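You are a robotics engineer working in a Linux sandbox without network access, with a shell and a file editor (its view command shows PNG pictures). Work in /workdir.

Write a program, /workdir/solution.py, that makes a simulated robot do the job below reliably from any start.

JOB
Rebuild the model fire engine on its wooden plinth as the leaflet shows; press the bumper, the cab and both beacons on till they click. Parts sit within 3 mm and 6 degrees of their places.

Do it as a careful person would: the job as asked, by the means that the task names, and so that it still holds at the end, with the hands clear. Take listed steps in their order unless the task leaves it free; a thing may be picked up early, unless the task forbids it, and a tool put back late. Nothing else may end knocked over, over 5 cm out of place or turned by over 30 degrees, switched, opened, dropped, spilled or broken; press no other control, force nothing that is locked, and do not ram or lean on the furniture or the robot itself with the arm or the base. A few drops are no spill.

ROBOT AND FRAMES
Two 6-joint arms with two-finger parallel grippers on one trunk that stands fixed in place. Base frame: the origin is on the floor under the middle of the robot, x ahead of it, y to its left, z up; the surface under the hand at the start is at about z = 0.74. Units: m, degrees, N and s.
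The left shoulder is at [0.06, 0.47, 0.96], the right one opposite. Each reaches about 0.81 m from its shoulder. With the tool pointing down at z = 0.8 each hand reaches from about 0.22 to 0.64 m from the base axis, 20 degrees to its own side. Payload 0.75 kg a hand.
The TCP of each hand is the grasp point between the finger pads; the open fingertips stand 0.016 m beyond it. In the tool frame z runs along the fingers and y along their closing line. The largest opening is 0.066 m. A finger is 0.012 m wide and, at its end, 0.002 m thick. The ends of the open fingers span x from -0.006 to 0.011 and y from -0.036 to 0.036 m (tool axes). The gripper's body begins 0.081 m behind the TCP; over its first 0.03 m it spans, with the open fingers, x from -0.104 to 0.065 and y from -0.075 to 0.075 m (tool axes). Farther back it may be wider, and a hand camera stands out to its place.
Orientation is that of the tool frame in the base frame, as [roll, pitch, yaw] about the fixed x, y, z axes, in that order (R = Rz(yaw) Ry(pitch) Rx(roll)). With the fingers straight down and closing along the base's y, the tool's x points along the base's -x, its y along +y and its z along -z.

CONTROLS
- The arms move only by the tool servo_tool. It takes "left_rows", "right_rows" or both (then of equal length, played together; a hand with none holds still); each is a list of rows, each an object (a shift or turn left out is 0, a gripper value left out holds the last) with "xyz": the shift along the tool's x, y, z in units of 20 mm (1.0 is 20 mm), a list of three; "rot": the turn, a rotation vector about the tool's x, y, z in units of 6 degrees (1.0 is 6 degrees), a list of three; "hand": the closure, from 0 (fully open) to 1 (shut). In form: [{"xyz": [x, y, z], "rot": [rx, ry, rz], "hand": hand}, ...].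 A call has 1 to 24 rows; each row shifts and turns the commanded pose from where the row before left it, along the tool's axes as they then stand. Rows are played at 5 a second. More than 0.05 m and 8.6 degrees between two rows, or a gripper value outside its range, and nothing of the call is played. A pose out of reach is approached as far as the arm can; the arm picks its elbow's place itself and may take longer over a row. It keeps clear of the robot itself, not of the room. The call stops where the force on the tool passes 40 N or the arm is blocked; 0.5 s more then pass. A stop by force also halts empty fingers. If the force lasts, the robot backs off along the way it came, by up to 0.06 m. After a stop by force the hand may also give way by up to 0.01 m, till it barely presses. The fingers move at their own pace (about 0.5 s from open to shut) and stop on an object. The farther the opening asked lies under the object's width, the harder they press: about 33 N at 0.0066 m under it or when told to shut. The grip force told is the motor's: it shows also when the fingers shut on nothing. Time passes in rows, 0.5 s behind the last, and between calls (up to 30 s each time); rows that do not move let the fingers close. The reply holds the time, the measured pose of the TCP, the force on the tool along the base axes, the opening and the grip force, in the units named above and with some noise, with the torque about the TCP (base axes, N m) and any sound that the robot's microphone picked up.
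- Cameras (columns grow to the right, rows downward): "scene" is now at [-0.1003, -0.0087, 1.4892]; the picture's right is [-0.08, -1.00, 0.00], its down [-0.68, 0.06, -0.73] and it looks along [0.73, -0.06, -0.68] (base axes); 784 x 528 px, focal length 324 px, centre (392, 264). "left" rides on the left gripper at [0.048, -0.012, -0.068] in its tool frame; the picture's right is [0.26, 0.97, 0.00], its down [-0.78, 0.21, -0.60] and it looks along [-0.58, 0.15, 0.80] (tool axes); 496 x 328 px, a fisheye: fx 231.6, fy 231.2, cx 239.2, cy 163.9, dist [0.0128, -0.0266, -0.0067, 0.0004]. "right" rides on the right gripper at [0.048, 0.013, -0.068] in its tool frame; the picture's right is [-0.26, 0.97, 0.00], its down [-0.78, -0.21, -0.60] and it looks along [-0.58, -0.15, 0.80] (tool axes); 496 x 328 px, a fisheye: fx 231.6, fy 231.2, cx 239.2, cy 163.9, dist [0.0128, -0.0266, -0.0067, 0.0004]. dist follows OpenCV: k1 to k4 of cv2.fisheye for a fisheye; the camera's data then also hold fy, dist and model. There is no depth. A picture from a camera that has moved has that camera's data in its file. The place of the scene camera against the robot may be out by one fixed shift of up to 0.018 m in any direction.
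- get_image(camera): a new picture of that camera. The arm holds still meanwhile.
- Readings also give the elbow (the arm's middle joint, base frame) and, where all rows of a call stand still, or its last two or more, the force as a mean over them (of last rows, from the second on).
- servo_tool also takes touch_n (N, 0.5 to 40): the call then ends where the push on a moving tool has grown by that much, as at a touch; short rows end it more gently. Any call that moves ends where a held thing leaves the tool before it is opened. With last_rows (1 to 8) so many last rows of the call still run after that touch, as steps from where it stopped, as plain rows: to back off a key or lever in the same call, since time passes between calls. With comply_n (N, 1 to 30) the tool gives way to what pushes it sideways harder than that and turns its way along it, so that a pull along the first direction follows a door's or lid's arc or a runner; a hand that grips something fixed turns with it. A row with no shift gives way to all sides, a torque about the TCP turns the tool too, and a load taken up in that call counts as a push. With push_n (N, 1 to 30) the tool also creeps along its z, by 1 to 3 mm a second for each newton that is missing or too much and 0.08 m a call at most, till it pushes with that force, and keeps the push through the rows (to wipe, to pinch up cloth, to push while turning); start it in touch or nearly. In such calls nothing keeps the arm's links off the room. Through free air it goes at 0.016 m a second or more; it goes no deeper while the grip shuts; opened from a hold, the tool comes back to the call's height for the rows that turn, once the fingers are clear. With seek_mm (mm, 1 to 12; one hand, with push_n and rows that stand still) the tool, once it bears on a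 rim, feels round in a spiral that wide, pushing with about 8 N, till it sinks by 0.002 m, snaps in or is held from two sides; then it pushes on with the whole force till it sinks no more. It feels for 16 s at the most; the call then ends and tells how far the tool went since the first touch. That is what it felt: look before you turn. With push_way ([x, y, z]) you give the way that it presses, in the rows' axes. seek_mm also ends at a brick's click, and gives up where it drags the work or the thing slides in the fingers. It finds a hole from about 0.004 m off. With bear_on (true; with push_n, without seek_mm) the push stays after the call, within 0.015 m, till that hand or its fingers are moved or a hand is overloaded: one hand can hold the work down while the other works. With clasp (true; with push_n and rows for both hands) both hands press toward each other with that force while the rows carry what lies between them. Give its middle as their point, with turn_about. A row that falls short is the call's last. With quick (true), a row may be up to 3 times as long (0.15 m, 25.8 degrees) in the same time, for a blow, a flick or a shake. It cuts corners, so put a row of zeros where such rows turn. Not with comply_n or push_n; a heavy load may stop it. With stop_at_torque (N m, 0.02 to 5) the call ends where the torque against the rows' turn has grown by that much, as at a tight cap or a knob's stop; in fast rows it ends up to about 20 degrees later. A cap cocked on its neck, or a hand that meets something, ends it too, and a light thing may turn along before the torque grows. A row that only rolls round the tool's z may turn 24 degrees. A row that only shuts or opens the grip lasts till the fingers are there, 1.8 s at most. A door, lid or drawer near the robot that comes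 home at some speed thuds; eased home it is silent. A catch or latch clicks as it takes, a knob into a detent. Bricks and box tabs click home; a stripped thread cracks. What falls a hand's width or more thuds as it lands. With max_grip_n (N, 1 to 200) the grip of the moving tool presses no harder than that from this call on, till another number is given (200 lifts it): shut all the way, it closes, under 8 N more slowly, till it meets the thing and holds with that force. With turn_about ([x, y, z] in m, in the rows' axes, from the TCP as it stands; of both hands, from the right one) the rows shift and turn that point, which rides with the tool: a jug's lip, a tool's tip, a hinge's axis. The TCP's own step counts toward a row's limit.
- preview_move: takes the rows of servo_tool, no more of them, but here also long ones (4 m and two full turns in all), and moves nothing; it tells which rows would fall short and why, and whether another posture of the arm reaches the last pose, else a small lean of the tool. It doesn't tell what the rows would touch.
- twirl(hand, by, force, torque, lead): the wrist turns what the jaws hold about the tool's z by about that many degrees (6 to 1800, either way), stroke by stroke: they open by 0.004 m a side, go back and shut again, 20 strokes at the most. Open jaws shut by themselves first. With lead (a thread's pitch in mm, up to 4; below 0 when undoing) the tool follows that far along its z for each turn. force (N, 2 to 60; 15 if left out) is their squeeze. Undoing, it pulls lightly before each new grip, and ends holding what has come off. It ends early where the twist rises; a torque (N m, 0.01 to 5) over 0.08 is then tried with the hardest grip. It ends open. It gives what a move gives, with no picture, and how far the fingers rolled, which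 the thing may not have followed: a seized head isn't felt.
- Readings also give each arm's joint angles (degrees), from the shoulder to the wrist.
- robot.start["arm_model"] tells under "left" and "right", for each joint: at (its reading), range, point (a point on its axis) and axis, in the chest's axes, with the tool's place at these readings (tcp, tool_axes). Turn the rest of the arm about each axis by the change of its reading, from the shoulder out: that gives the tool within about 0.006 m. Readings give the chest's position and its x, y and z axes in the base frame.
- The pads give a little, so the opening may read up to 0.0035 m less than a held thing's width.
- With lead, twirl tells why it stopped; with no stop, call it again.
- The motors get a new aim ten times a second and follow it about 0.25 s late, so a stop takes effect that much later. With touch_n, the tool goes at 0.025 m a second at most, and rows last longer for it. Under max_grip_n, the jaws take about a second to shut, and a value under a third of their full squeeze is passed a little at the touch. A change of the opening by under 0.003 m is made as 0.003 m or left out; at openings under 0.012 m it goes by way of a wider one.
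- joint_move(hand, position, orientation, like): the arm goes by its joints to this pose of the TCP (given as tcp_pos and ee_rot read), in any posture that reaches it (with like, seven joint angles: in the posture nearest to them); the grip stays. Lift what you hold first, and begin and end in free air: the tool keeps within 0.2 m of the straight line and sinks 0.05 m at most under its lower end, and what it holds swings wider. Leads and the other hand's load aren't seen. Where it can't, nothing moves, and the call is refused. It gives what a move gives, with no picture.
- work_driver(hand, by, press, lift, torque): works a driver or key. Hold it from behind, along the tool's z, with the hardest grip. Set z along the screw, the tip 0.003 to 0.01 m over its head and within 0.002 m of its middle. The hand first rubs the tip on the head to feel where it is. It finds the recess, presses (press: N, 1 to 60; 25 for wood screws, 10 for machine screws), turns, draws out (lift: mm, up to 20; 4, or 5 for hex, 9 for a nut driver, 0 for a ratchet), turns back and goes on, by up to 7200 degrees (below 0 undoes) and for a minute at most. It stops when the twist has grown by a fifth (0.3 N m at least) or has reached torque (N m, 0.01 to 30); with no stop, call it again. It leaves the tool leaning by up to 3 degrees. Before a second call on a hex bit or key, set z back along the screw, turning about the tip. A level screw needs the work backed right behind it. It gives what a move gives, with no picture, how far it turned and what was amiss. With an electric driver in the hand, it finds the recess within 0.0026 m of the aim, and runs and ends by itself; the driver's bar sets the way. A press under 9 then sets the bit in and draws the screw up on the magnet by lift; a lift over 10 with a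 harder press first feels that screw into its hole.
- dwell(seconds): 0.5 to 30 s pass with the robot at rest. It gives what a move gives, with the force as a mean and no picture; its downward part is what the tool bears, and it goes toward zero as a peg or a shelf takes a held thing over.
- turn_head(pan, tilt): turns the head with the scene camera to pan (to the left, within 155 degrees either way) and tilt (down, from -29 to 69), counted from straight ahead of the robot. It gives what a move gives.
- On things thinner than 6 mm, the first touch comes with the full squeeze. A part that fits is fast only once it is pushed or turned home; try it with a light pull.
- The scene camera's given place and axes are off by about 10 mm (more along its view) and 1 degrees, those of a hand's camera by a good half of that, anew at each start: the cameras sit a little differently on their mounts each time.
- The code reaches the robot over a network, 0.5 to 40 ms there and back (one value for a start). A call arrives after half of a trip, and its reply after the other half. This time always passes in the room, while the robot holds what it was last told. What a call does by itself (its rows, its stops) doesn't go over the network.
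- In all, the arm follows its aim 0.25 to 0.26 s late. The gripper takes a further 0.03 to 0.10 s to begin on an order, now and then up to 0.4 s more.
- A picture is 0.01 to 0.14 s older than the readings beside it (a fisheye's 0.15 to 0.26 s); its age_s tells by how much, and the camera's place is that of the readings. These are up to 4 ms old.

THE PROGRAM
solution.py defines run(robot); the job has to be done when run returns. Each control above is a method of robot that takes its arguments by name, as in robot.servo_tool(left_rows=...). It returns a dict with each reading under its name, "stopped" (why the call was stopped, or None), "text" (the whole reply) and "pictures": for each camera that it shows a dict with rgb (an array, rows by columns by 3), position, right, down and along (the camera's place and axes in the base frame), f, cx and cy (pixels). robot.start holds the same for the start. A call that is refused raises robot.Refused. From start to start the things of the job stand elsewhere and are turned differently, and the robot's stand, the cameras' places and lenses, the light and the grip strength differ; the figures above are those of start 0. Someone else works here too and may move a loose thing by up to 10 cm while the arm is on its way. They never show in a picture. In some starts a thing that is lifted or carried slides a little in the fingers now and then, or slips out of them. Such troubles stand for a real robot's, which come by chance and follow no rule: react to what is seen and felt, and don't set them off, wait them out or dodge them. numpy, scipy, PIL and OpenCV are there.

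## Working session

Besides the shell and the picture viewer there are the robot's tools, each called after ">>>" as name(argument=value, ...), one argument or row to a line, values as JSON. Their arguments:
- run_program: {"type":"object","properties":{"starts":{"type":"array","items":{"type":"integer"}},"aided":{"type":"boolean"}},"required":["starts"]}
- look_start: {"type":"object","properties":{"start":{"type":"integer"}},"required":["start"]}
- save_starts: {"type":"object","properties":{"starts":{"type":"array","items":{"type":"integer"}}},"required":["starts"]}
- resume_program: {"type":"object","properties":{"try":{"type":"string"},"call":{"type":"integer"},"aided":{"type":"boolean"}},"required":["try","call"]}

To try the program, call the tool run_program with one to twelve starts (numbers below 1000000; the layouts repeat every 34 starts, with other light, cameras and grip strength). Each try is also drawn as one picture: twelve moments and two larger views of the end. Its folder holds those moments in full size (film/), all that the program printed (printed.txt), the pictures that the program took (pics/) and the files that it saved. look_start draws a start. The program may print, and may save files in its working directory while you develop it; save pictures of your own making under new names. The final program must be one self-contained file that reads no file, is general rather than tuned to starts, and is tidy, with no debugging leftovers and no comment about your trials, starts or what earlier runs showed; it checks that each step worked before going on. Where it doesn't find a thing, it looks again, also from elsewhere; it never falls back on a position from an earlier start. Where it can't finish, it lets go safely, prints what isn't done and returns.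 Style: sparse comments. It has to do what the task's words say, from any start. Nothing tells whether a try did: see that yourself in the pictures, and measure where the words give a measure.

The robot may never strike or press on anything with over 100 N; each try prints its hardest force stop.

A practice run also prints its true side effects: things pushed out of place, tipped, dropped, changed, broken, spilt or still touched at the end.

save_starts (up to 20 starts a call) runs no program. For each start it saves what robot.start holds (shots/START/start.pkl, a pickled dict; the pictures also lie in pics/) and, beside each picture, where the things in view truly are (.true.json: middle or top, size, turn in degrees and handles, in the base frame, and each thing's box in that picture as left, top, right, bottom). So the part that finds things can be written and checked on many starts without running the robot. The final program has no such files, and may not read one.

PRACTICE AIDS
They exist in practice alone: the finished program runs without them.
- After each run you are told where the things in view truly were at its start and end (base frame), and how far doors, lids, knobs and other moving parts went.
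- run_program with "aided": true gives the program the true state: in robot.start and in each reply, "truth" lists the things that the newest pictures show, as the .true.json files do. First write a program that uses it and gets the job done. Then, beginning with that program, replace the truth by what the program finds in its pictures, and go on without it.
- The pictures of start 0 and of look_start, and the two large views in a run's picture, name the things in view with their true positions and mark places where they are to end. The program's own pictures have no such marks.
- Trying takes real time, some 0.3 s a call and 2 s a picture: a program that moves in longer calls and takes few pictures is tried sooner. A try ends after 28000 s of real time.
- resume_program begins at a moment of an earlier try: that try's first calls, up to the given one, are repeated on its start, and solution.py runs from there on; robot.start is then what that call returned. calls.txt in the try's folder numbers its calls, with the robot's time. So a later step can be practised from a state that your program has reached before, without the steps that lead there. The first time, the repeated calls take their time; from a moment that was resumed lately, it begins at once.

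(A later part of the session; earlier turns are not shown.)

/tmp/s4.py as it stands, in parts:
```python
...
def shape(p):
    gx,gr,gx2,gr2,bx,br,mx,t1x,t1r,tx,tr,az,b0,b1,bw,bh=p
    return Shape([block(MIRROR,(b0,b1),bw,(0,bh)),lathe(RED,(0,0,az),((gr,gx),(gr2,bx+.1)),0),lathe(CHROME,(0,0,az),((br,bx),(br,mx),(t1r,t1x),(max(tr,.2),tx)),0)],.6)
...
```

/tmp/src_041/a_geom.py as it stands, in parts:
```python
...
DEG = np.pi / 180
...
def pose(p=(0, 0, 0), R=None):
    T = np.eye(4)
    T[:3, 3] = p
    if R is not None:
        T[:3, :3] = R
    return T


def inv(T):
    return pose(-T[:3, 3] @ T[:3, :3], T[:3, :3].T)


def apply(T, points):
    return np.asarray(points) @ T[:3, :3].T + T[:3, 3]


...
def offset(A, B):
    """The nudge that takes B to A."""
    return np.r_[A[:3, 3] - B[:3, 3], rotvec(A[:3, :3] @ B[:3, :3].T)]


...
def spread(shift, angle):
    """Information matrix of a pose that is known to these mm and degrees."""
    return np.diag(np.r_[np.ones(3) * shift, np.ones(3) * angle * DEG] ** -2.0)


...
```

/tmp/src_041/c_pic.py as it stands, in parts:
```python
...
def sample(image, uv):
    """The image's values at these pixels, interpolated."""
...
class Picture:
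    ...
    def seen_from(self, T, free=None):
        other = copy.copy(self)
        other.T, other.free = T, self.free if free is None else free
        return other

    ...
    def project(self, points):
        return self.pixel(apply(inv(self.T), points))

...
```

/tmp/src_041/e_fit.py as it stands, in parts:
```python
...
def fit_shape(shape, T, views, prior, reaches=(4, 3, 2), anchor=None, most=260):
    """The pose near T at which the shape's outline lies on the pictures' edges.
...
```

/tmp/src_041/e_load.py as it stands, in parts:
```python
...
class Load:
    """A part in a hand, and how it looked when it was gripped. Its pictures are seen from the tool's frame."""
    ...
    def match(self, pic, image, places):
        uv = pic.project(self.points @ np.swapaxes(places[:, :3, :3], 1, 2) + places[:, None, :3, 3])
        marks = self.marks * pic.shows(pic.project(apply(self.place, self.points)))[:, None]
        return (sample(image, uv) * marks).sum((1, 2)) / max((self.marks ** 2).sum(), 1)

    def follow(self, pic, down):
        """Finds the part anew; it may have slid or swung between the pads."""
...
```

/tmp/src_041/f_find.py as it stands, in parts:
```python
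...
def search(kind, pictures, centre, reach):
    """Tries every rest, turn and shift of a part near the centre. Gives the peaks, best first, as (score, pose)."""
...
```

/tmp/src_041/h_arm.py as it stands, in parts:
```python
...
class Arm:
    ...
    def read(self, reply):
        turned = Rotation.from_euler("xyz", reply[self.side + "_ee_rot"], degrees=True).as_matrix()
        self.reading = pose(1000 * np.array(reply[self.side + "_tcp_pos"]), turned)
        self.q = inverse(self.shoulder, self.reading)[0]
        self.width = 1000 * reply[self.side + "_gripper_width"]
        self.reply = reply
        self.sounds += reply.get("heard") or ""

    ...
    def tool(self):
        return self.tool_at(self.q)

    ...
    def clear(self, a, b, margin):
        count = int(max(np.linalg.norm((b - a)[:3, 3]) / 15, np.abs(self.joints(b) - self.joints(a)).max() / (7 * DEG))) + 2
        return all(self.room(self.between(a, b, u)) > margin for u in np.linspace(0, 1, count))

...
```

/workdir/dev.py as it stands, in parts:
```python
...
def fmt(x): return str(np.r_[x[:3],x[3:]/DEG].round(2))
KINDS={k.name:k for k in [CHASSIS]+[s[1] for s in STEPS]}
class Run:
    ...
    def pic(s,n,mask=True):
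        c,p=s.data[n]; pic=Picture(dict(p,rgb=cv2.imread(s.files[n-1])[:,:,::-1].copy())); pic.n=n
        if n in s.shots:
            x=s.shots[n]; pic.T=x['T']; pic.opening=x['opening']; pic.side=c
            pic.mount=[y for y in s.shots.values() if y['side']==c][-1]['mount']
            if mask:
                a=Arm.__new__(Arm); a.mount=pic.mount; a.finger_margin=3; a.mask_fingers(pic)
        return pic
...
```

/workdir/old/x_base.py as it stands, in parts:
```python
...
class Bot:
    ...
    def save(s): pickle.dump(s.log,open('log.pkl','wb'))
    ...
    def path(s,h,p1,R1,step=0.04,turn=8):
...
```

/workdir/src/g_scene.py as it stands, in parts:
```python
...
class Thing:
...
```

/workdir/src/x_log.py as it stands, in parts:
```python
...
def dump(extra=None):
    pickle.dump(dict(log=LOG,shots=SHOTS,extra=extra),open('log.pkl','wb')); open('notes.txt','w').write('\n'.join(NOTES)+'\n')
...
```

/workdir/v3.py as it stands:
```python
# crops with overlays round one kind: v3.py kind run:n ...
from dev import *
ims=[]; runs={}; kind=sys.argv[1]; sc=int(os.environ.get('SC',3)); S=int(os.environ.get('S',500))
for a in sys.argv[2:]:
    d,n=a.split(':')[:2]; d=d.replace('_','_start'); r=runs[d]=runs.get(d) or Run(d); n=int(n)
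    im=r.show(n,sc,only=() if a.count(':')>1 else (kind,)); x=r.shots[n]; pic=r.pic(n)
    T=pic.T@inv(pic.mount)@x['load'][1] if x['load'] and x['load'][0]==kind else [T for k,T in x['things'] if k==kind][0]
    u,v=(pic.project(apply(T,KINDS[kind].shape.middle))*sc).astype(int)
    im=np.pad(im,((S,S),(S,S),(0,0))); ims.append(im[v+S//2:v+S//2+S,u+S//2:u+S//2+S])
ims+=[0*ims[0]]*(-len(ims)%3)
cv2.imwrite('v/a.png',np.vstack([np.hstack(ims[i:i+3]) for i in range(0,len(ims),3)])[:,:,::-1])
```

View /workdir/v/a.png

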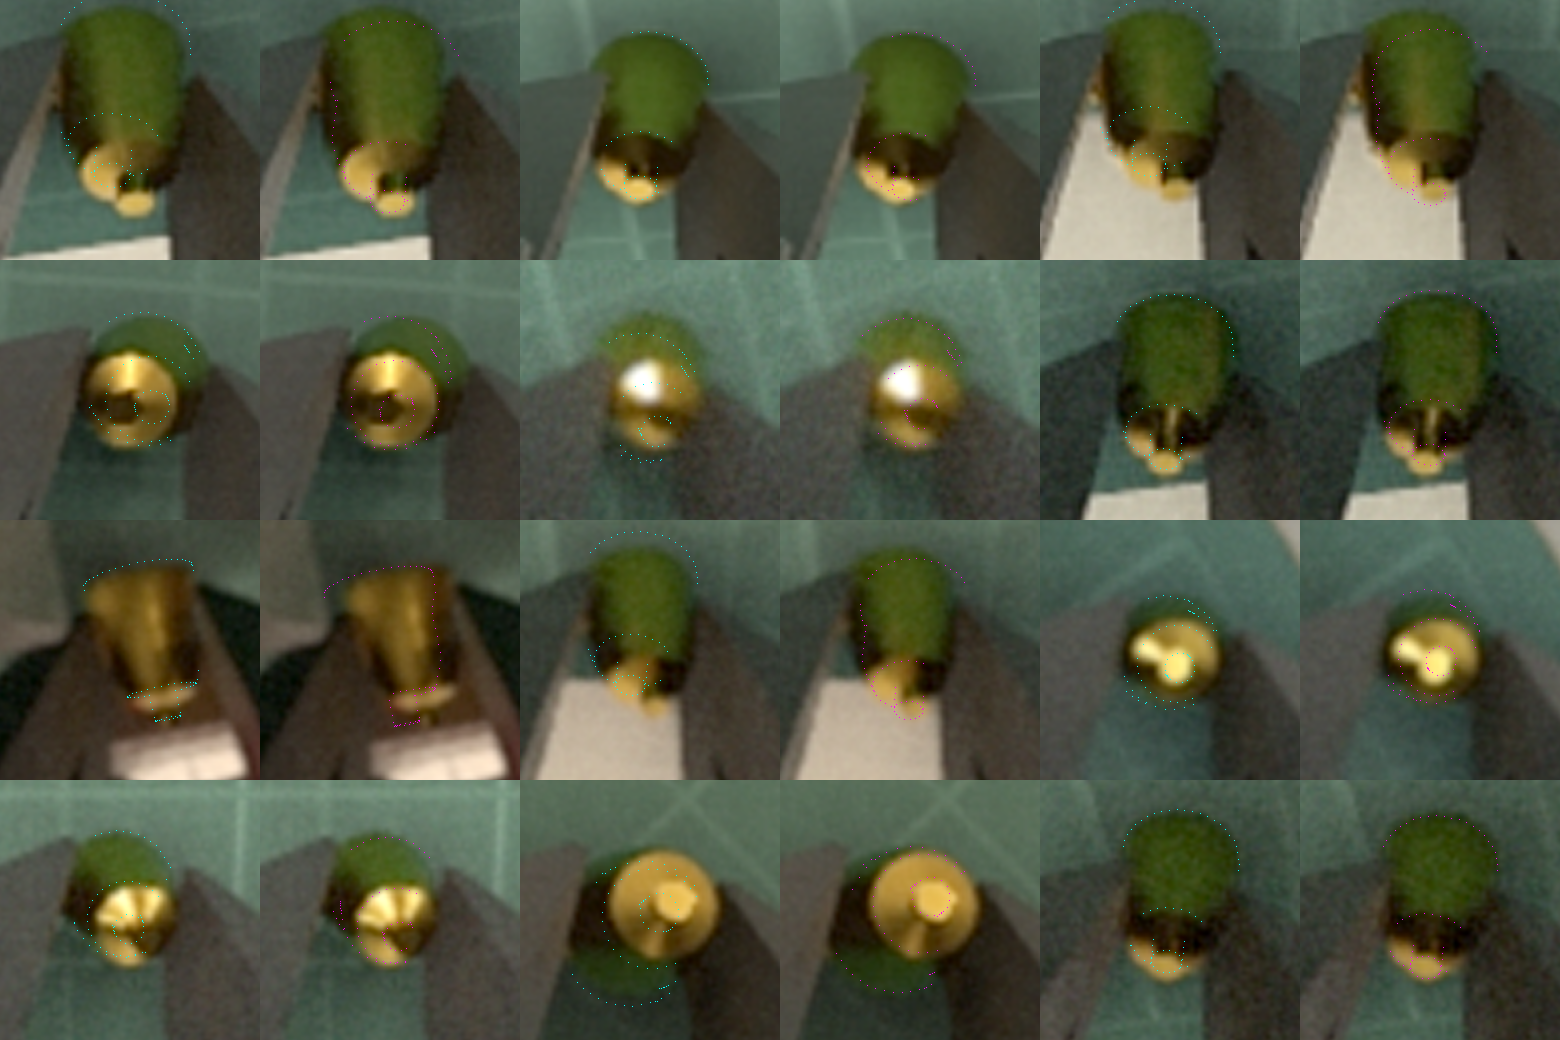

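```bash
cd /workdir && cat > /tmp/b2.py <<'EOF'
from dev import *
import re
kind=sys.argv[1]; K=KINDS[kind]
out=[]
for f in sorted(glob.glob('runs/04[0-3]*/notes.txt')+glob.glob('runs/03[79]*/notes.txt')):
    txt=open(f).read(); r=None; d=f.split('/')[1]
    for blk in re.split(r'(?=\[\d+\] PLAN )',txt):
        m=re.match(r'\[\d+\] PLAN (?:left |right |headlight )?%s (left|right) cost.* True \[(.*)\]'%kind,blk)
        h=re.search(r'held (\d+) (.*) (\S+)\n',blk)
        ih=re.findall(r'in hand (\d+) (.*) width (\S+) TRUTH \[(.*)\] yaw (\S+) tilt (\d+)/',blk)
        lo=re.findall(r'locate .*TRUTH \[(.*)\] yaw',blk)
        if not (m and h and ih and lo): continue
        r=r or Run(d); n=int(h[1])
        if n+1 not in r.shots or not r.shots[n+1]['load']: continue
        p1=r.pic(n); tool=p1.T@inv(p1.mount)
        T0=min((T for k,T in r.shots[n]['things'] if k==kind),key=lambda T:np.linalg.norm(T[:3,3]-tool[:3,3]))
        place=r.shots[n+1]['load'][1]; tool2=r.shots[n+1]['T']@inv(p1.mount)
        mv=np.array(ih[0][1].split(),float)
        err=np.array(ih[0][3].split(),float)-np.array(lo[-1].split(),float)
        true=apply(place,K.shape.middle)+mv[:3]+tool2[:3,:3].T@err
        out.append(dict(d=d,n=n,share=float(h[3]),downs=blk.count(' down '),tr='TROUBLE' in blk,T0=T0,tool=tool,place=place,mount=p1.mount,true=true,tilt=ih[0][5],width=ih[0][2]))
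pickle.dump(out,open('/tmp/%s_cases.pkl'%kind,'wb')); print(len(out))
EOF
./py /tmp/b2.py bell; ./py /tmp/b2.py beacon; ./py /tmp/b2.py siren
cat > /tmp/b4.py <<'EOF'
from dev import *
kind=sys.argv[1]; K=KINDS[kind]
C=pickle.load(open('/tmp/%s_cases.pkl'%kind,'rb')); E=[]; runs={}
for c in C:
    r=runs[c['d']]=runs.get(c['d']) or (runs.clear() or Run(c['d']))
    p0,p1=r.pic(c['n']-1),r.pic(c['n']); tool0=p0.T@inv(c['mount']); tool=c['tool']
    th=Thing(K.shape,c['T0'],K)
    L=Load(th,inv(tool0)@c['T0'],10,p0.seen_from(c['mount']))
    view=p1.seen_from(c['mount']); L.place=c['place']
    L.follow(view,-tool[2,:3])
    e=[(tool[:3,:3]@(c['true']-apply(P,K.shape.middle)))[:2] for P in (c['place'],L.place)]
    sh=fit_shape(K.shape,L.place,[(view,np.eye(4),[])],spread(.1,.1),(2,))[2]
    E.append(np.linalg.norm(e,axis=1))
    if np.abs(e[0]-e[1]).max()>.3 or E[-1][0]>1.2: print(c['d'],c['n'],'share %.2f -> %.2f'%(c['share'],sh),'err',E[-1].round(1),fmt(offset(L.place,c['place'])),'tilt',c['tilt'],'w',c['width'],'downs',c['downs'],c['tr'] or '')
print(len(E),np.mean(E,0),np.median(E,0))
EOF
./py /tmp/b4.py bell;  ./py /tmp/b4.py beacon; ./py /tmp/b4.py siren
```

```text
37
63
33
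037_start141 90 share 0.32 -> 0.50 err [0.4 1. ] [-0.66  0.   -1.76 -0.    0.02 -0.  ] tilt 5 w 11.5 downs 9 
039_start151 68 share 0.21 -> 0.43 err [0.7 1.3] [-1.1   0.02 -0.49  0.01  0.17 -0.  ] tilt 10 w 11.9 downs 10 
039_start182 56 share 0.64 -> 0.79 err [1.4 1.3] [-0.05 -0.01 -0.17 -0.02  0.74  0.01] tilt 2 w 9.3 downs 8 
039_start183 66 share 0.24 -> 0.50 err [0.8 0.9] [-1.22 -0.    0.32 -0.01  0.    0.  ] tilt 11 w 11.9 downs 16 
039_start184 64 share 0.25 -> 0.25 err [2.2 2.2] [-0.47  0.01  0.27  0.01  0.01  0.  ] tilt 11 w 12.0 downs 26 
040_start155 103 share 0.22 -> 0.40 err [4.4 3.1] [ 1.67 -0.    0.18 -0.   -0.03 -0.  ] tilt 4 w 9.4 downs 292 True
040_start155 124 share 0.67 -> 0.67 err [2.1 2.1] [ 0.02  0.   -0.09 -0.01 -0.11 -0.  ] tilt 2 w 9.5 downs 40 
040_start162 57 share 0.63 -> 0.89 err [1.3 1.1] [-0.16  0.01 -0.24  0.01  0.62 -0.  ] tilt 1 w 9.1 downs 8 
041_start166 111 share 0.23 -> 0.23 err [1.4 1.4] [ 0.09 -0.01  0.36 -0.01  0.    0.  ] tilt 11 w 11.7 downs 12 
042_start205 86 share 0.23 -> 0.50 err [1.4 1.1] [ 2.49  0.04 -2.19  0.05  0.    0.04] tilt 3 w 11.6 downs 37 
043_start208 88 share 0.34 -> 0.62 err [1.1 0.6] [ 0.51 -0.01  0.25 -0.02 -0.17 -0.01] tilt 1 w 10.6 downs 0 True
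043_start208 117 share 0.22 -> 0.45 err [2.1 0.8] [1.77 0.01 0.16 0.01 0.02 0.01] tilt 4 w 9.7 downs 143 True
043_start209 108 share 0.29 -> 0.32 err [2.3 2.3] [ 0.08  0.    0.03  0.   -0.01  0.  ] tilt 1 w 9.7 downs 20 True
043_start209 143 share 0.30 -> 0.30 err [2.5 2.5] [ 0.06 -0.    0.02 -0.   -0.01  0.  ] tilt 0 w 9.7 downs 41 True
043_start209 188 share 0.00 -> 0.00 err [1.8 1.8] [0. 0. 0. 0. 0. 0.] tilt 1 w 9.7 downs 21 
043_start211 62 share 0.58 -> 0.67 err [0.7 0.3] [ 0.49  0.01 -0.18  0.01  0.94 -0.  ] tilt 0 w 9.7 downs 15 
37 [1.16 1.07] [0.91 0.91]
037_start141 119 share 0.65 -> 0.70 err [3.2 3.1] [ 0.12 -0.01 -0.02 -0.01 -0.05  0.  ] tilt 1 w 10.7 downs 8 
037_start141 129 share 0.30 -> 0.73 err [0.7 1.1] [-0.44 -0.   -0.26 -0.    0.27  0.  ] tilt 3 w 10.9 downs 11 
037_start143 101 share 0.06 -> 0.40 err [242.  242.2] [-0.85  0.   -0.33  0.    0.37 -0.  ] tilt 0 w 10.4 downs 18 
037_start186 102 share 0.63 -> 0.79 err [1.5 1.7] [-0.16  0.   -0.17 -0.    0.24  0.  ] tilt 2 w 10.7 downs 12 
037_start186 107 share 0.43 -> 0.54 err [157.6 157.6] [-0.14  0.01 -0.6   0.   -0.01 -0.  ] tilt 0 w 10.5 downs 16 
039_start151 87 share 0.33 -> 0.52 err [2.3 1.9] [ 0.42 -0.    0.2  -0.   -0.    0.  ] tilt 2 w 10.9 downs 7 
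039_start151 94 share 0.69 -> 0.72 err [33.2 33.2] [ 0.08 -0.   -0.03 -0.    0.03  0.  ] tilt 0 w 10.8 downs 12 
039_start179 87 share 0.72 -> 0.78 err [1.4 1.5] [-0.09 -0.01 -0.   -0.01  0.53 -0.  ] tilt 0 w 10.9 downs 22 
039_start181 89 share 0.51 -> 0.68 err [0.6 0.6] [-0.38 -0.    0.1  -0.    0.01  0.  ] tilt 0 w 10.4 downs 17 
039_start182 75 share 0.26 -> 0.60 err [0.7 1.1] [-0.42  0.01 -0.18  0.01  0.21 -0.  ] tilt 3 w 11.0 downs 18 
039_start182 80 share 0.85 -> 0.86 err [1.6 1.7] [-0.04  0.   -0.   -0.    0.21 -0.  ] tilt 1 w 10.7 downs 23 
039_start183 85 share 0.51 -> 0.52 err [1.4 1.3] [ 0.07 -0.   -0.16 -0.    0.09  0.  ] tilt 6 w 10.9 downs 11 
039_start183 90 share 0.07 -> 0.50 err [31.6 31.8] [-0.54  0.01 -0.51  0.01  0.   -0.  ] tilt 0 w 10.9 downs 25 
039_start184 84 share 0.66 -> 0.66 err [1.3 1.3] [-0.1   0.01  0.04  0.01  0.01 -0.  ] tilt 1 w 10.5 downs 17 
040_start153 84 share 0.05 -> 0.65 err [1.  0.9] [-0.93  0.   -0.22  0.    0.34 -0.  ] tilt 1 w 10.5 downs 14 
040_start156 82 share 0.78 -> 0.78 err [34.3 34.3] [-0.08  0.02 -0.04  0.01 -0.11  0.  ] tilt 0 w 10.8 downs 13 
040_start157 79 share 0.17 -> 0.64 err [0.8 0.7] [-0.51 -0.   -0.5  -0.   -0.    0.  ] tilt 2 w 10.8 downs 12 
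040_start157 84 share 0.64 -> 0.70 err [29.  28.9] [ 0.12  0.01 -0.43  0.   -0.04 -0.  ] tilt 0 w 10.8 downs 13 
040_start160 91 share 0.56 -> 0.56 err [36.5 36.5] [ 0.02  0.    0.    0.   -0.01 -0.  ] tilt 0 w 10.5 downs 15 
040_start162 78 share 0.58 -> 0.62 err [2.4 2.2] [ 0.21 -0.   -0.11 -0.   -0.17  0.  ] tilt 1 w 10.8 downs 20 
040_start162 83 share 0.55 -> 0.75 err [35.2 35.4] [-0.32  0.    0.08 -0.    0.25  0.  ] tilt 0 w 10.8 downs 16 
041_start163 152 share 0.45 -> 0.54 err [1.9 2.1] [-0.23 -0.    0.07  0.    0.09  0.  ] tilt 3 w 10.6 downs 19 
041_start165 151 share 0.44 -> 0.67 err [1.3 1. ] [-0.27  0.01 -0.18  0.   -0.    0.  ] tilt 1 w 10.7 downs 18 
041_start165 164 share 0.52 -> 0.57 err [111.7 111.6] [-0.07  0.01 -0.35  0.01 -0.01 -0.  ] tilt 0 w 11.1 downs 22 
041_start168 99 share 0.36 -> 0.59 err [2.2 1.8] [ 0.38  0.01 -0.1   0.01 -0.01 -0.  ] tilt 1 w 10.8 downs 6 
042_start202 100 share 0.15 -> 0.47 err [0.9 1.2] [-0.62  0.01 -0.87  0.01 -0.   -0.  ] tilt 3 w 11.1 downs 15 
042_start202 105 share 0.57 -> 0.60 err [1.7 1.7] [ 0.19  0.01 -0.15  0.    0.41 -0.  ] tilt 4 w 10.5 downs 16 
042_start203 92 share 0.25 -> 0.50 err [1.2 1.3] [-1.9   0.01 -2.33  0.01 -0.01 -0.  ] tilt 0 w 10.5 downs 18 
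042_start203 97 share 0.86 -> 0.89 err [83. 83.] [ 0.05  0.02 -0.16  0.01 -0.57  0.  ] tilt 0 w 10.5 downs 12 
042_start204 83 share 0.65 -> 0.77 err [231.  230.9] [ 0.17  0.02 -0.01  0.01 -0.02 -0.  ] tilt 0 w 10.6 downs 14 
042_start204 88 share 0.57 -> 0.64 err [1.5 1.4] [ 0.35  0.   -0.1   0.    0.01 -0.  ] tilt 4 w 10.6 downs 23 
043_start206 80 share 0.65 -> 0.67 err [2. 2.] [ 0.01  0.    0.    0.   -0.   -0.  ] tilt 1 w 10.6 downs 23 
043_start206 90 share 0.54 -> 0.55 err [35.3 35.4] [-0.09  0.01 -0.01  0.    0.07 -0.  ] tilt 0 w 10.8 downs 12 
043_start207 110 share 0.41 -> 0.41 err [2.4 2.4] [-0.14  0.   -0.1   0.    0.07 -0.  ] tilt 1 w 10.5 downs 122 
043_start209 269 share 0.28 -> 0.29 err [79.7 79.7] [ 0.06  0.    0.02  0.   -0.01  0.  ] tilt 90 w 10.7 downs 0 True
043_start209 276 share 0.00 -> 0.00 err [77.2 77.2] [0. 0. 0. 0. 0. 0.] tilt 90 w 10.7 downs 19 
043_start209 343 share 0.00 -> 0.00 err [1.4 1.4] [0. 0. 0. 0. 0. 0.] tilt 0 w 11.1 downs 12 
043_start211 81 share 0.63 -> 0.65 err [2. 2.] [-0.02  0.01 -0.09  0.    0.01 -0.  ] tilt 1 w 11.0 downs 12 
63 [20.23 20.25] [1.2  1.25]
037_start145 53 share 0.44 -> 0.61 err [1.8 0.8] [ 0.88  0.    0.5  -0.   -0.01  0.01] tilt 1 w 13.4 downs 16 
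037_start173 79 share 0.64 -> 0.69 err [2.3 2.4] [-0.17  0.02 -0.18  0.01  0.07 -0.  ] tilt 0 w 13.6 downs 10 
037_start174 92 share 0.22 -> 0.56 err [0.8 0.7] [-0.57 -0.   -0.52 -0.01  0.02  0.  ] tilt 0 w 13.6 downs 18 
037_start186 76 share 0.27 -> 0.48 err [0.5 1. ] [-0.57  0.   -0.22 -0.    0.41  0.01] tilt 0 w 13.4 downs 11 
039_start182 50 share 0.46 -> 0.60 err [1.  0.6] [-0.46  0.01 -0.21  0.01  0.02 -0.  ] tilt 1 w 13.6 downs 22 
039_start183 60 share 0.24 -> 0.56 err [1.1 0.5] [-0.73 -0.   -0.3  -0.    0.02 -0.  ] tilt 0 w 13.6 downs 13 
041_start163 89 share 0.40 -> 0.50 err [0.5 0.9] [-0.35  0.01 -0.01  0.    0.31 -0.  ] tilt 1 w 13.4 downs 11 
041_start164 130 share 0.47 -> 0.49 err [2.2 2.1] [0.12 0.   0.08 0.   0.06 0.  ] tilt 0 w 13.6 downs 15 
041_start168 72 share 0.52 -> 0.58 err [1.9 2. ] [-0.16 -0.01 -0.04 -0.01 -0.02 -0.  ] tilt 1 w 13.7 downs 15 
042_start200 52 share 0.30 -> 0.47 err [1.1 0.7] [-0.53  0.01 -0.59  0.01  0.04  0.  ] tilt 0 w 13.5 downs 7 
042_start203 65 share 0.19 -> 0.31 err [0.8 1. ] [-0.78 -0.   -0.91 -0.    0.01  0.  ] tilt 0 w 13.7 downs 9 
043_start207 80 share 0.43 -> 0.49 err [2. 2.] [-0.04  0.   -0.37  0.   -0.   -0.  ] tilt 0 w 13.5 downs 21 
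043_start211 56 share 0.36 -> 0.41 err [1.1 1.2] [-0.33 -0.   -0.01 -0.    0.04 -0.  ] tilt 0 w 13.6 downs 17 
33 [0.94 0.9 ] [0.84 0.79]
```

```bash
cd /workdir && SC=4 S=520 ./py v3.py bell 043_209:107 043_209:108 043_209:109 043_209:142 043_209:143 043_209:188; grep -n "PLAN\|TROUBLE\|held\|gripped" runs/043_start209/notes.txt | cut -c1-200 | sed -n 8,70p; grep -n "fit_fingers" -B3 -A6 src/k_look.py
```

```text
49:[192] PLAN bumper left cost 8.8 width 23.3 opening 31.3 [308.43 286.6    0.67] -> False False [ 0.61 -0.07 -0.79]
55:[213]    gripped 20.400000000000002 22.5
57:[215]    held 48 0.27 7.71 0.84 -16.94 0.84 -1.23 0.60
69:[240] PLAN bumper right cost 1.1 width 22.6 opening 38.6 [-114.84   76.09    8.67] -> [  89.5  -140.07   31.03] True [-0.  0. -1.]
75:[267]    gripped 22.1 23.6
76:[269]    held 54 -0.01 -0.43 -0.02 -0.07 -0.04 -0.32 0.68
116:[331] PLAN headlight panel left cost 5.1 width 39.4 opening 55.4 [ 71.97 259.33   9.88] -> [-119.77   79.91    0.05] False [ 0. -0. -1.]
121:[350]    gripped 39.1 23.2
122:[352]    held 61 -0.42 0.08 -0.02 0.39 0.03 -0.08 0.68
132:[377] PLAN headlight panel right cost 0.2 width 39.4 opening 55.4 [-121.31   81.65    9.88] -> [  89.47 -134.24   41.98] True [ 0. -0. -1.]
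137:[397]    gripped 39.1 23.3
138:[399]    held 68 -0.15 -0.00 -0.01 -0.02 -0.03 -0.17 0.73
162:[430] PLAN siren left cost 6.6 width 11.6 opening 32.0 [105.66 350.42   9.47] -> [-119.81   79.84    0.05] False [ 0.  0. -1.]
167:[448]    gripped 10.3 23.8
168:[450]    held 74 -0.25 -0.12 -0.01 0.14 0.02 -0.63 0.36
180:[484] PLAN siren right cost 2.2 width 15.0 opening 32.0 [-118.12   80.23    9.46] -> [ 119.89 -138.67   42.05] True [ 0.08  0.1  -0.99]
185:[502]    gripped 13.700000000000001 20.6
186:[504]    held 82 0.00 0.02 0.00 -0.07 -0.00 0.30 0.00
217:[543] PLAN bell left cost 5.2 width 10.6 opening 32.0 [144.8  368.88   8.35] -> [-120.   80.    0.] False [ 0.13 -0.02 -0.99]
222:[563]    gripped 12.0 22.3
223:[565]    held 88 0.02 0.05 -0.00 -0.00 0.00 0.00 0.71
225:[567]    >> servo_tool stopped in row 15 (left hand): the held thing left the tool; the commanded pose is now the measured one []
226:[568] TROUBLE bell the bell slipped out
234:[584] PLAN bell left cost 4.6 width 9.0 opening 32.0 [-33.   156.77   6.28] -> False False [-0.23  0.11 -0.97]
240:[604]    gripped 11.1 20.6
241:[606]    held 95 0.48 0.39 0.14 -0.27 0.43 0.35 0.51
254:[638] PLAN bell left cost 5.1 width 10.6 opening 32.0 [ 99.42 381.95   8.35] -> [-120.   80.    0.] False [ 0. -0. -1.]
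259:[660]    gripped 9.2 21.7
260:[662]    held 103 -0.05 0.13 -0.00 0.01 0.01 -0.00 0.81
268:[681] PLAN bell right cost 0.1 width 10.6 opening 32.0 [-119.23   79.27    8.35] -> [  59.17 -139.96   42.05] True [-0.  0. -1.]
273:[701]    gripped 9.700000000000001 20.7
274:[703]    held 108 2.55 -0.01 0.00 0.00 -0.00 0.00 0.29
373:[815] TROUBLE bell the bell doesn't sit
382:[827] PLAN bell right cost 1.9 width 9.0 opening 32.0 [ -33.92 -281.06    6.28] -> False False [ 0.1   0.49 -0.87]
387:[844]    gripped 11.1 20.4
388:[846]    held 135 0.01 0.02 0.00 0.03 -0.01 0.16 0.02
401:[882] PLAN bell right cost 1.9 width 10.6 opening 32.0 [ -1.74 100.37   8.36] -> [  59.41 -140.71   42.07] True [ 0.15  0.21 -0.97]
407:[909]    gripped 9.700000000000001 24.8
408:[911]    held 143 2.45 0.00 -0.65 -0.00 -0.00 0.00 0.30
518:[1050] TROUBLE bell the bell doesn't sit
541:[1086] PLAN bell right cost 23.2 width 13.4 opening 32.0 [  16.24 -106.28    5.45] -> False False [ 0.16 -0.14 -0.98]
547:[1107]    gripped 16.400000000000002 24.8
548:[1109]    held 172 0.00 0.00 -0.00 -0.00 0.00 0.00 0.00
561:[1137] PLAN bell right cost 1.9 width 9.0 opening 32.0 [ -36.04 -280.72    6.28] -> False False [ 0.06 -0.5  -0.87]
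566:[1153]    gripped 11.1 20.9
567:[1155]    held 180 -0.24 -0.06 -0.09 0.14 0.20 0.12 0.73
581:[1193] PLAN bell right cost 2.0 width 10.6 opening 32.0 [ -1.19 100.82   8.35] -> [  60.89 -141.16   42.06] True [ 0.09  0.37 -0.92]
589:[1229]    gripped 9.700000000000001 21.0
590:[1231]    held 188 0.00 -0.00 -0.00 0.00 0.00 -0.00 0.00
624:[1274] PLAN interior left cost 5.8 width 43.2 opening 59.2 [  0.93 272.57  16.8 ] -> [-120.15   80.13    0.  ] False [ 0. -0. -1.]
629:[1292]    gripped 43.0 22.6
630:[1294]    held 194 0.06 -0.02 0.01 -0.47 -0.12 0.47 0.63
638:[1314] PLAN interior right cost 0.5 width 42.6 opening 58.6 [-119.37   79.31   16.8 ] -> [ 91.88 -97.61  36.21] True [ 0.08  0.1  -0.99]
643:[1336]    gripped 42.0 23.2
644:[1338]    held 199 -0.12 -0.22 0.03 -0.34 0.01 -0.25 0.57
666:[1372] PLAN cab left cost 5.6 width 57.4 opening 66.0 [-28.28 361.35  30.19] -> [-119.6   80.     0. ] False [-0.  0. -1.]
671:[1391]    gripped 57.3 22.8
672:[1393]    held 205 0.06 -0.00 -0.02 0.18 -0.05 0.16 0.66
680:[1415] PLAN cab right cost 0.6 width 57.4 opening 66.0 [-122.11   80.91   30.2 ] -> [ 91.34 -88.45  36.23] True [ 0.13 -0.   -0.99]
685:[1439]    gripped 57.3 23.2
686:[1441]    held 210 0.23 -0.12 0.00 0.02 -0.16 0.20 0.64
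755:[1567] PLAN left beacon right cost 0.7 width 11.4 opening 32.0 [-11.17  66.97   6.95] -> [108.02 -97.68  89.95] True [ 0.15  0.21 -0.97]
760:[1585]    gripped 10.7 24.0
96-            if not everything:
97-                self.stand_at(arm.cal.base)
98-            arm.grip(20)
99:            arm.fit_fingers(pictures[-4:] + [arm.look()])
100-            arm.grip(OPEN)
101-            pictures = [pic for pic in pictures if pic.sure or pic.sightings >= 3]
102-            for pic in pictures:
103-                arm.mask_fingers(pic)
104-            arm.appraise(*pictures)
105-            everything += pictures
```

View /workdir/v/a.png

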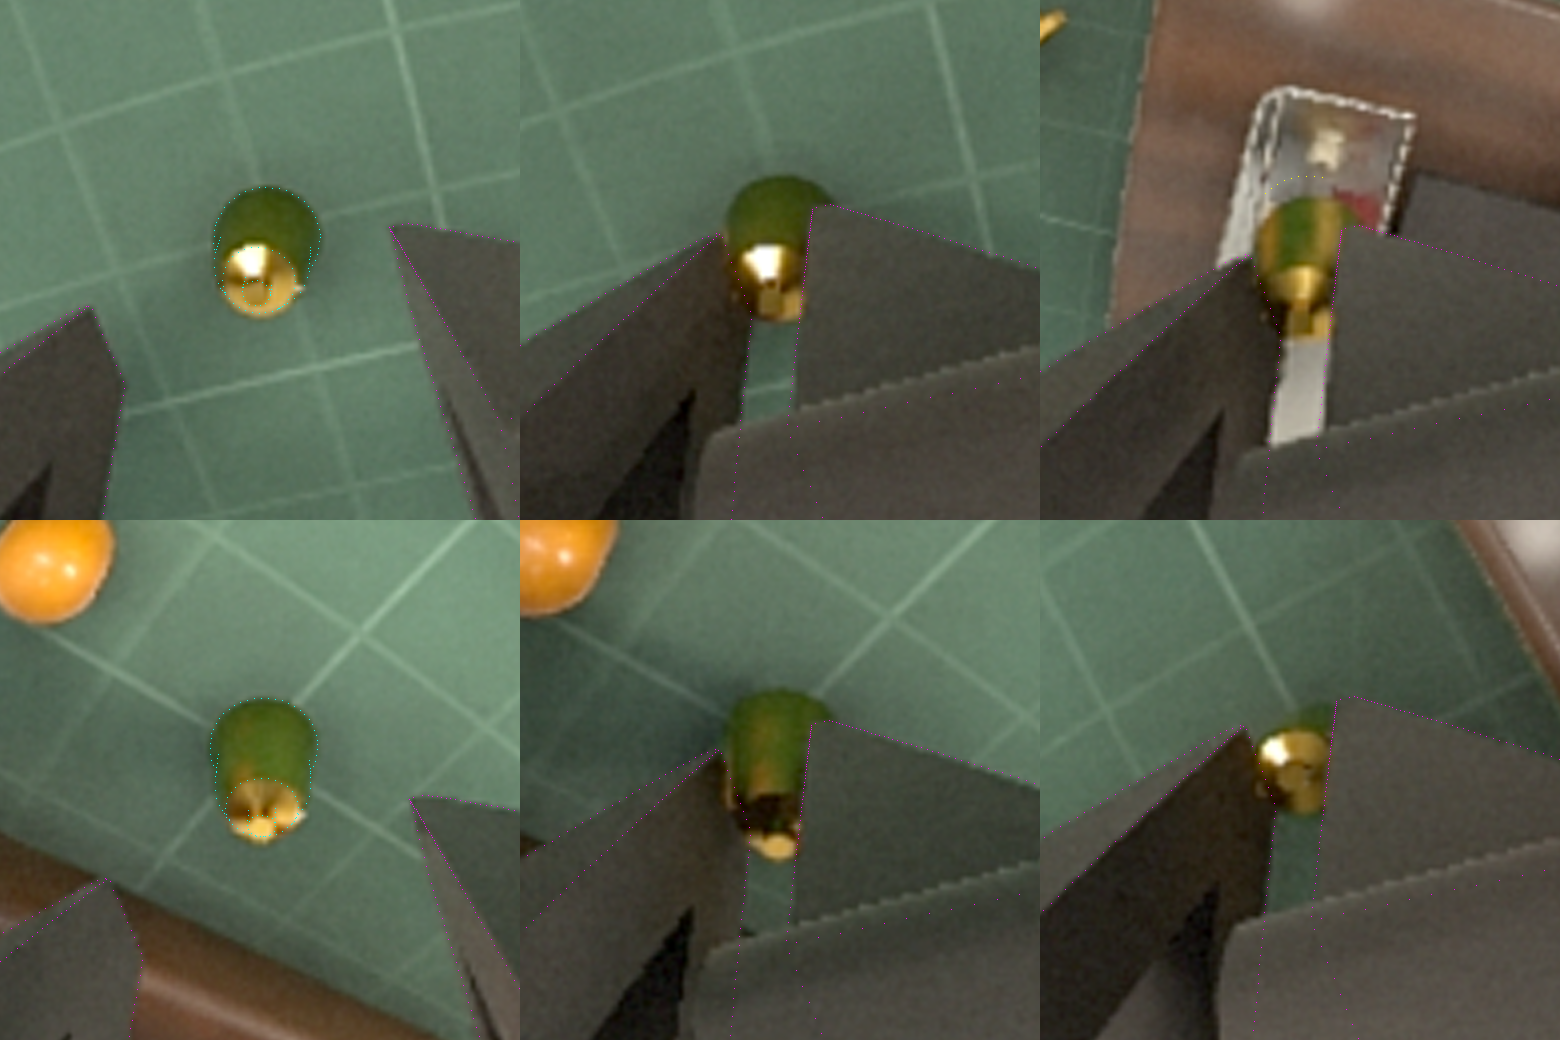

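```bash
cd /workdir && cat > /tmp/m1.py <<'EOF'
from dev import *
ims=[]
for a in sys.argv[1:]:
    d,n=a.split(':'); r=Run(d.replace('_','_start')); p=r.pic(int(n)); im=p.rgb.copy().astype(float); im[~p.free]=im[~p.free]*.6+[90,0,0]
    ims.append(cv2.resize(np.clip(im,0,255).astype(np.uint8),None,fx=1.55,fy=1.55)); print(p.opening,fmt(offset(p.mount,pose((48,13 if p.side=='right' else -12,-68),p.mount[:3,:3]))))
cv2.imwrite('v/a.png',np.vstack([np.hstack(ims[i:i+2]) for i in range(0,len(ims),2)])[:,:,::-1])
EOF
./py /tmp/m1.py 043_209:108 043_209:188 043_208:117 043_206:61; grep -n "def covered" -A22 src/c_pic.py; grep -n "def grown" -A6 src/*.py; grep -n "def shows" -A8 src/c_pic.py
```

```text
9.700000000000001 [-6.79  6.8  -1.15  0.    0.    0.  ]
9.700000000000001 [-6.79  6.8  -1.15  0.    0.    0.  ]
9.700000000000001 [ 1.33  1.38 -4.62  0.    0.    0.  ]
9.4 [-4.89  3.92  2.94  0.    0.    0.  ]
94:    def covered(self, solids, T):
95-        """The pixels that these solids cover when they stand at T."""
96-        mask = np.zeros(self.free.shape, np.uint8)
97-        for _, points, *_ in solids:
98-            local = apply(inv(self.T) @ T, points)
99-            if len(local) <= 16:
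100-                t = np.linspace(0, 1, 12)[:, None, None, None]
101-                local = (local[:, None] * t + local[None] * (1 - t)).reshape(-1, 3)
102-            local = local[local[:, 2] > 0.2 * np.linalg.norm(local, axis=1)]
103-            if len(local) >= 3:
104-                cv2.fillConvexPoly(mask, cv2.convexHull(np.rint(self.pixel(local) * 8).astype(np.int32)), 1, shift=3)
105-        return mask > 0
106-
107-
108-def grid_marks(pic):
109-    """Points on the board's printed lines: their rays, the normals of their planes of sight, weights."""
110-    region = grown(grown(pic.green, 1), -4) & pic.free
111-    if region.sum() < 1500:
112-        return None
113-    g = blur(np.log(pic.rgb.sum(2) + 10), 1.25)
114-    gx, gy, xx, xy, yy = (cv2.Sobel(g, cv2.CV_32F, i, j) / (8 if i + j == 1 else 4)
115-                          for i, j in ((1, 0), (0, 1), (2, 0), (1, 1), (0, 2)))
116-    ridge = np.maximum(np.hypot((xx - yy) / 2, xy) - (xx + yy) / 2, 0)
src/c_pic.py:24:def grown(mask, by):
src/c_pic.py-25-    kernel = cv2.getStructuringElement(cv2.MORPH_ELLIPSE, (2 * abs(by) + 1,) * 2)
src/c_pic.py-26-    return (cv2.dilate if by > 0 else cv2.erode)(mask.astype(np.uint8), kernel) > 0
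src/c_pic.py-27-
src/c_pic.py-28-
src/c_pic.py-29-@functools.cache
src/c_pic.py-30-def pixel_grid(width, height):
89:    def shows(self, uv):
90-        h, w = self.free.shape
91-        return self.free[np.clip(np.rint(uv[..., 1]).astype(int), 0, h - 1),
92-                         np.clip(np.rint(uv[..., 0]).astype(int), 0, w - 1)]
93-
94-    def covered(self, solids, T):
95-        """The pixels that these solids cover when they stand at T."""
96-        mask = np.zeros(self.free.shape, np.uint8)
97-        for _, points, *_ in solids:
```

View /workdir/v/a.png

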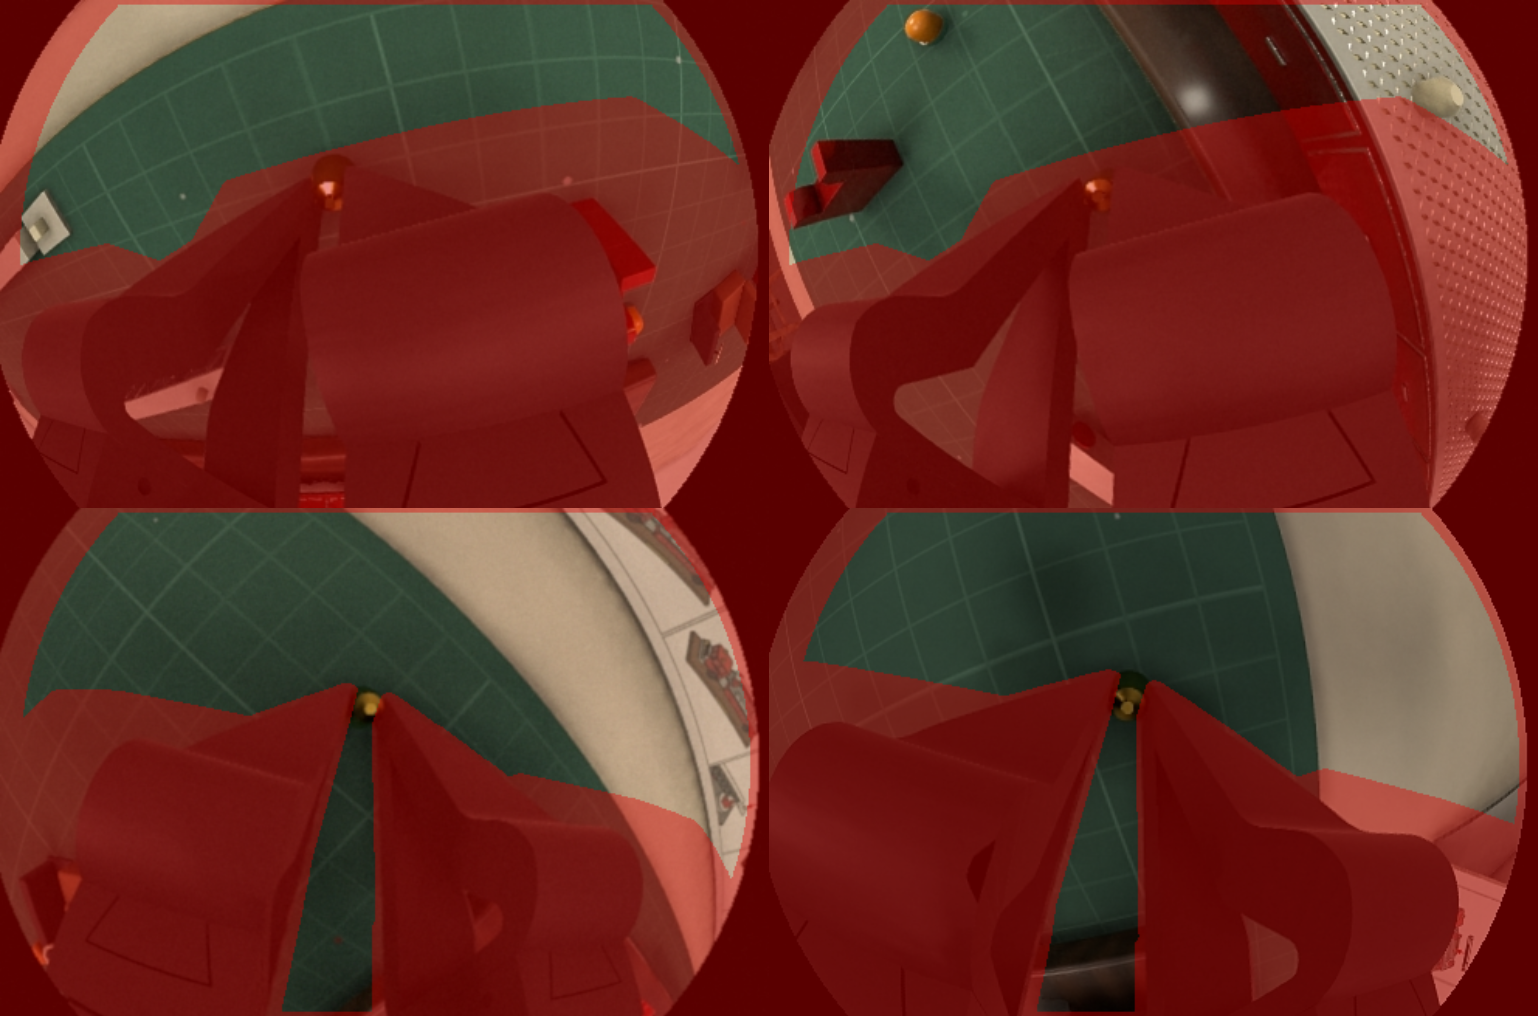

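```bash
cd /workdir && cat > /tmp/m2.py <<'EOF'
from dev import *
rows=[]
for d in sorted(glob.glob('runs/04[0-3]_*')+glob.glob('runs/039_*')):
    if not os.path.exists(d+'/log.pkl'): continue
    r=Run(d)
    for side in('left','right'):
        ns=[n for n,x in r.shots.items() if x['side']==side and 8<x['opening']<26]
        if len(ns)<6: continue
        ns=ns[::max(1,len(ns)//10)]
        s=1 if side=='right' else -1; phis=np.arange(15,75,.25)*DEG; acc=0
        for n in ns:
            p=r.pic(n,False); v=p.seen_from(p.mount); c=p.mount[:3,3]
            ys=s*(p.opening/2+np.arange(9,17,1.))
            P=np.stack([np.broadcast_to(c[0]-20*np.sin(phis)[:,None],(len(phis),len(ys))),np.broadcast_to(ys,(len(phis),len(ys))),np.broadcast_to(c[2]+20*np.cos(phis)[:,None],(len(phis),len(ys)))],-1)
            g=np.log(sample(v.smooth,v.project(P))+15)
            acc=acc+np.minimum(np.linalg.norm(g[2:]-g[:-2],axis=-1),.05).mean(1)
        k=acc.argmax(); phi=phis[k+1]
        M=np.array([(18.9,-36),(31,-45),(36,-54),(36,-75)])-c[[0,2]]; model=np.arctan2(-M[:,0],M[:,1]).min()
        tip=np.arctan2(c[0]-3.9,13.5-c[2])
        print(d[5:],side,c.round(1),'phi %.1f model %.1f pad %.1f strength %.2f'%(phi/DEG,model/DEG,tip/DEG,acc[k]/len(ns)/.05))
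        rows.append((c[0],c[2],phi))
np.save('/tmp/kn.npy',rows)
EOF
./py /tmp/m2.py
```

```text
039_start151 left [ 42.4 -10.7 -57.9] phi 49.0 model 41.3 pad 28.3 strength 0.96
039_start151 right [ 48.9  13.4 -78.6] phi 34.2 model 27.7 pad 26.1 strength 0.99
039_start179 left [ 45.8 -14.8 -66. ] phi 44.2 model 35.1 pad 27.8 strength 0.98
039_start179 right [ 48.5  13.2 -72.3] phi 39.0 model 32.6 pad 27.4 strength 0.99
039_start181 left [ 45.3  -7.1 -60.8] phi 50.5 model 42.2 pad 29.1 strength 1.00
039_start181 right [ 45.   15.3 -67.9] phi 40.2 model 31.4 pad 26.8 strength 0.98
039_start182 left [ 40.  -12.2 -68.8] phi 30.5 model 15.0 pad 23.7 strength 0.99
039_start182 right [ 46.5  11.1 -73.8] phi 35.2 model 27.9 pad 26.0 strength 1.00
039_start183 left [ 41.5 -12.9 -64.2] phi 39.8 model 28.3 pad 25.8 strength 0.99
039_start183 right [ 53.3  11.  -68.6] phi 48.5 model 43.5 pad 31.1 strength 0.99
039_start184 left [ 42.   -9.2 -65.6] phi 37.8 model 27.5 pad 25.7 strength 1.00
039_start184 right [ 46.    7.5 -67.1] phi 41.2 model 34.1 pad 27.6 strength 1.00
040_start153 left [ 47.5 -12.6 -74. ] phi 36.2 model 29.5 pad 26.4 strength 1.00
040_start153 right [ 50.1   9.3 -75.9] phi 70.2 model 31.7 pad 27.3 strength 0.98
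040_start155 left [ 48.2 -15.6 -67.2] phi 45.2 model 37.7 pad 28.8 strength 0.98
040_start155 right [ 50.8  19.9 -78.5] phi 36.2 model 30.5 pad 27.0 strength 0.97
040_start156 left [ 48.2 -15.1 -65.3] phi 46.0 model 40.2 pad 29.3 strength 0.98
040_start156 right [ 56.7   8.7 -67.2] phi 73.8 model 49.2 pad 33.2 strength 0.93
040_start157 left [ 54.4 -11.4 -61.2] phi 59.8 model 54.6 pad 34.1 strength 0.94
040_start157 right [ 48.4  11.2 -74.7] phi 36.8 model 30.4 pad 26.8 strength 1.00
040_start160 left [ 45.1 -11.8 -64.5] phi 43.8 model 35.9 pad 27.9 strength 0.99
040_start160 right [ 49.4  13.5 -74.5] phi 39.2 model 31.9 pad 27.3 strength 0.99
040_start162 left [ 51.4  -7.4 -61. ] phi 57.0 model 52.0 pad 32.6 strength 0.95
040_start162 right [ 45.1  17.4 -77.9] phi 31.0 model 20.9 pad 24.3 strength 1.00
041_start163 left [ 42.6  -7.8 -57.6] phi 49.2 model 42.6 pad 28.5 strength 0.97
041_start164 left [ 47.  -12.5 -61.2] phi 52.0 model 44.8 pad 30.0 strength 0.99
041_start164 right [ 54.3   9.9 -77.8] phi 61.8 model 35.4 pad 28.9 strength 0.89
041_start165 left [ 56.4 -11.2 -72.6] phi 48.0 model 42.6 pad 31.4 strength 0.95
041_start165 right [ 38.4  13.  -67.9] phi 28.5 model 9.9 pad 23.0 strength 0.99
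041_start166 left [ 51.4 -12.3 -70.9] phi 66.8 model 38.3 pad 29.4 strength 0.96
041_start168 left [ 49.8 -13.  -74.6] phi 38.2 model 32.4 pad 27.5 strength 0.99
041_start168 right [ 40.8  12.7 -66.1] phi 35.0 model 21.8 pad 24.9 strength 1.00
042_start200 left [ 39.8  -5.3 -51. ] phi 64.2 model 54.3 pad 29.1 strength 0.85
042_start200 right [ 46.5  18.5 -66.2] phi 44.2 model 36.1 pad 28.1 strength 0.98
042_start202 left [ 52.4 -13.  -72.2] phi 44.2 model 38.2 pad 29.5 strength 0.97
042_start202 right [ 45.4   9.  -60.6] phi 51.0 model 42.8 pad 29.3 strength 1.00
042_start203 left [ 45.1 -14.5 -65.2] phi 44.0 model 35.0 pad 27.7 strength 0.98
042_start203 right [ 44.1  10.9 -61.3] phi 48.0 model 38.7 pad 28.2 strength 1.00
042_start204 left [ 52.4 -13.1 -70.8] phi 68.0 model 39.7 pad 29.9 strength 0.99
042_start204 right [ 51.2  12.9 -66.5] phi 49.2 model 43.2 pad 30.6 strength 0.99
042_start205 left [ 41.3  -9.4 -54.8] phi 56.5 model 46.3 pad 28.7 strength 0.96
042_start205 right [ 45.7  13.5 -63.7] phi 47.0 model 38.2 pad 28.4 strength 1.00
043_start206 left [ 43.1  -8.1 -65.1] phi 40.2 model 31.1 pad 26.5 strength 1.00
043_start206 right [ 51.1  20.1 -73.4] phi 42.5 model 35.3 pad 28.5 strength 0.97
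043_start207 left [ 43.1  -6.9 -69.9] phi 34.2 model 24.0 pad 25.2 strength 1.00
043_start207 right [ 56.8  16.4 -74.9] phi 63.2 model 40.7 pad 30.9 strength 0.99
043_start208 left [ 49.3 -10.6 -72.6] phi 39.2 model 33.6 pad 27.8 strength 0.98
043_start208 right [ 52.6  19.7 -72.7] phi 43.8 model 38.0 pad 29.5 strength 0.96
043_start209 left [ 48.9 -22.2 -74.1] phi 39.0 model 31.6 pad 27.2 strength 0.97
043_start209 right [ 41.2  19.8 -69.2] phi 33.2 model 19.0 pad 24.3 strength 0.99
043_start211 left [ 45.8 -16.  -68.8] phi 40.8 model 31.9 pad 27.0 strength 0.98
043_start211 right [ 56.1  19.6 -70. ] phi 50.2 model 45.2 pad 32.0 strength 0.98
```

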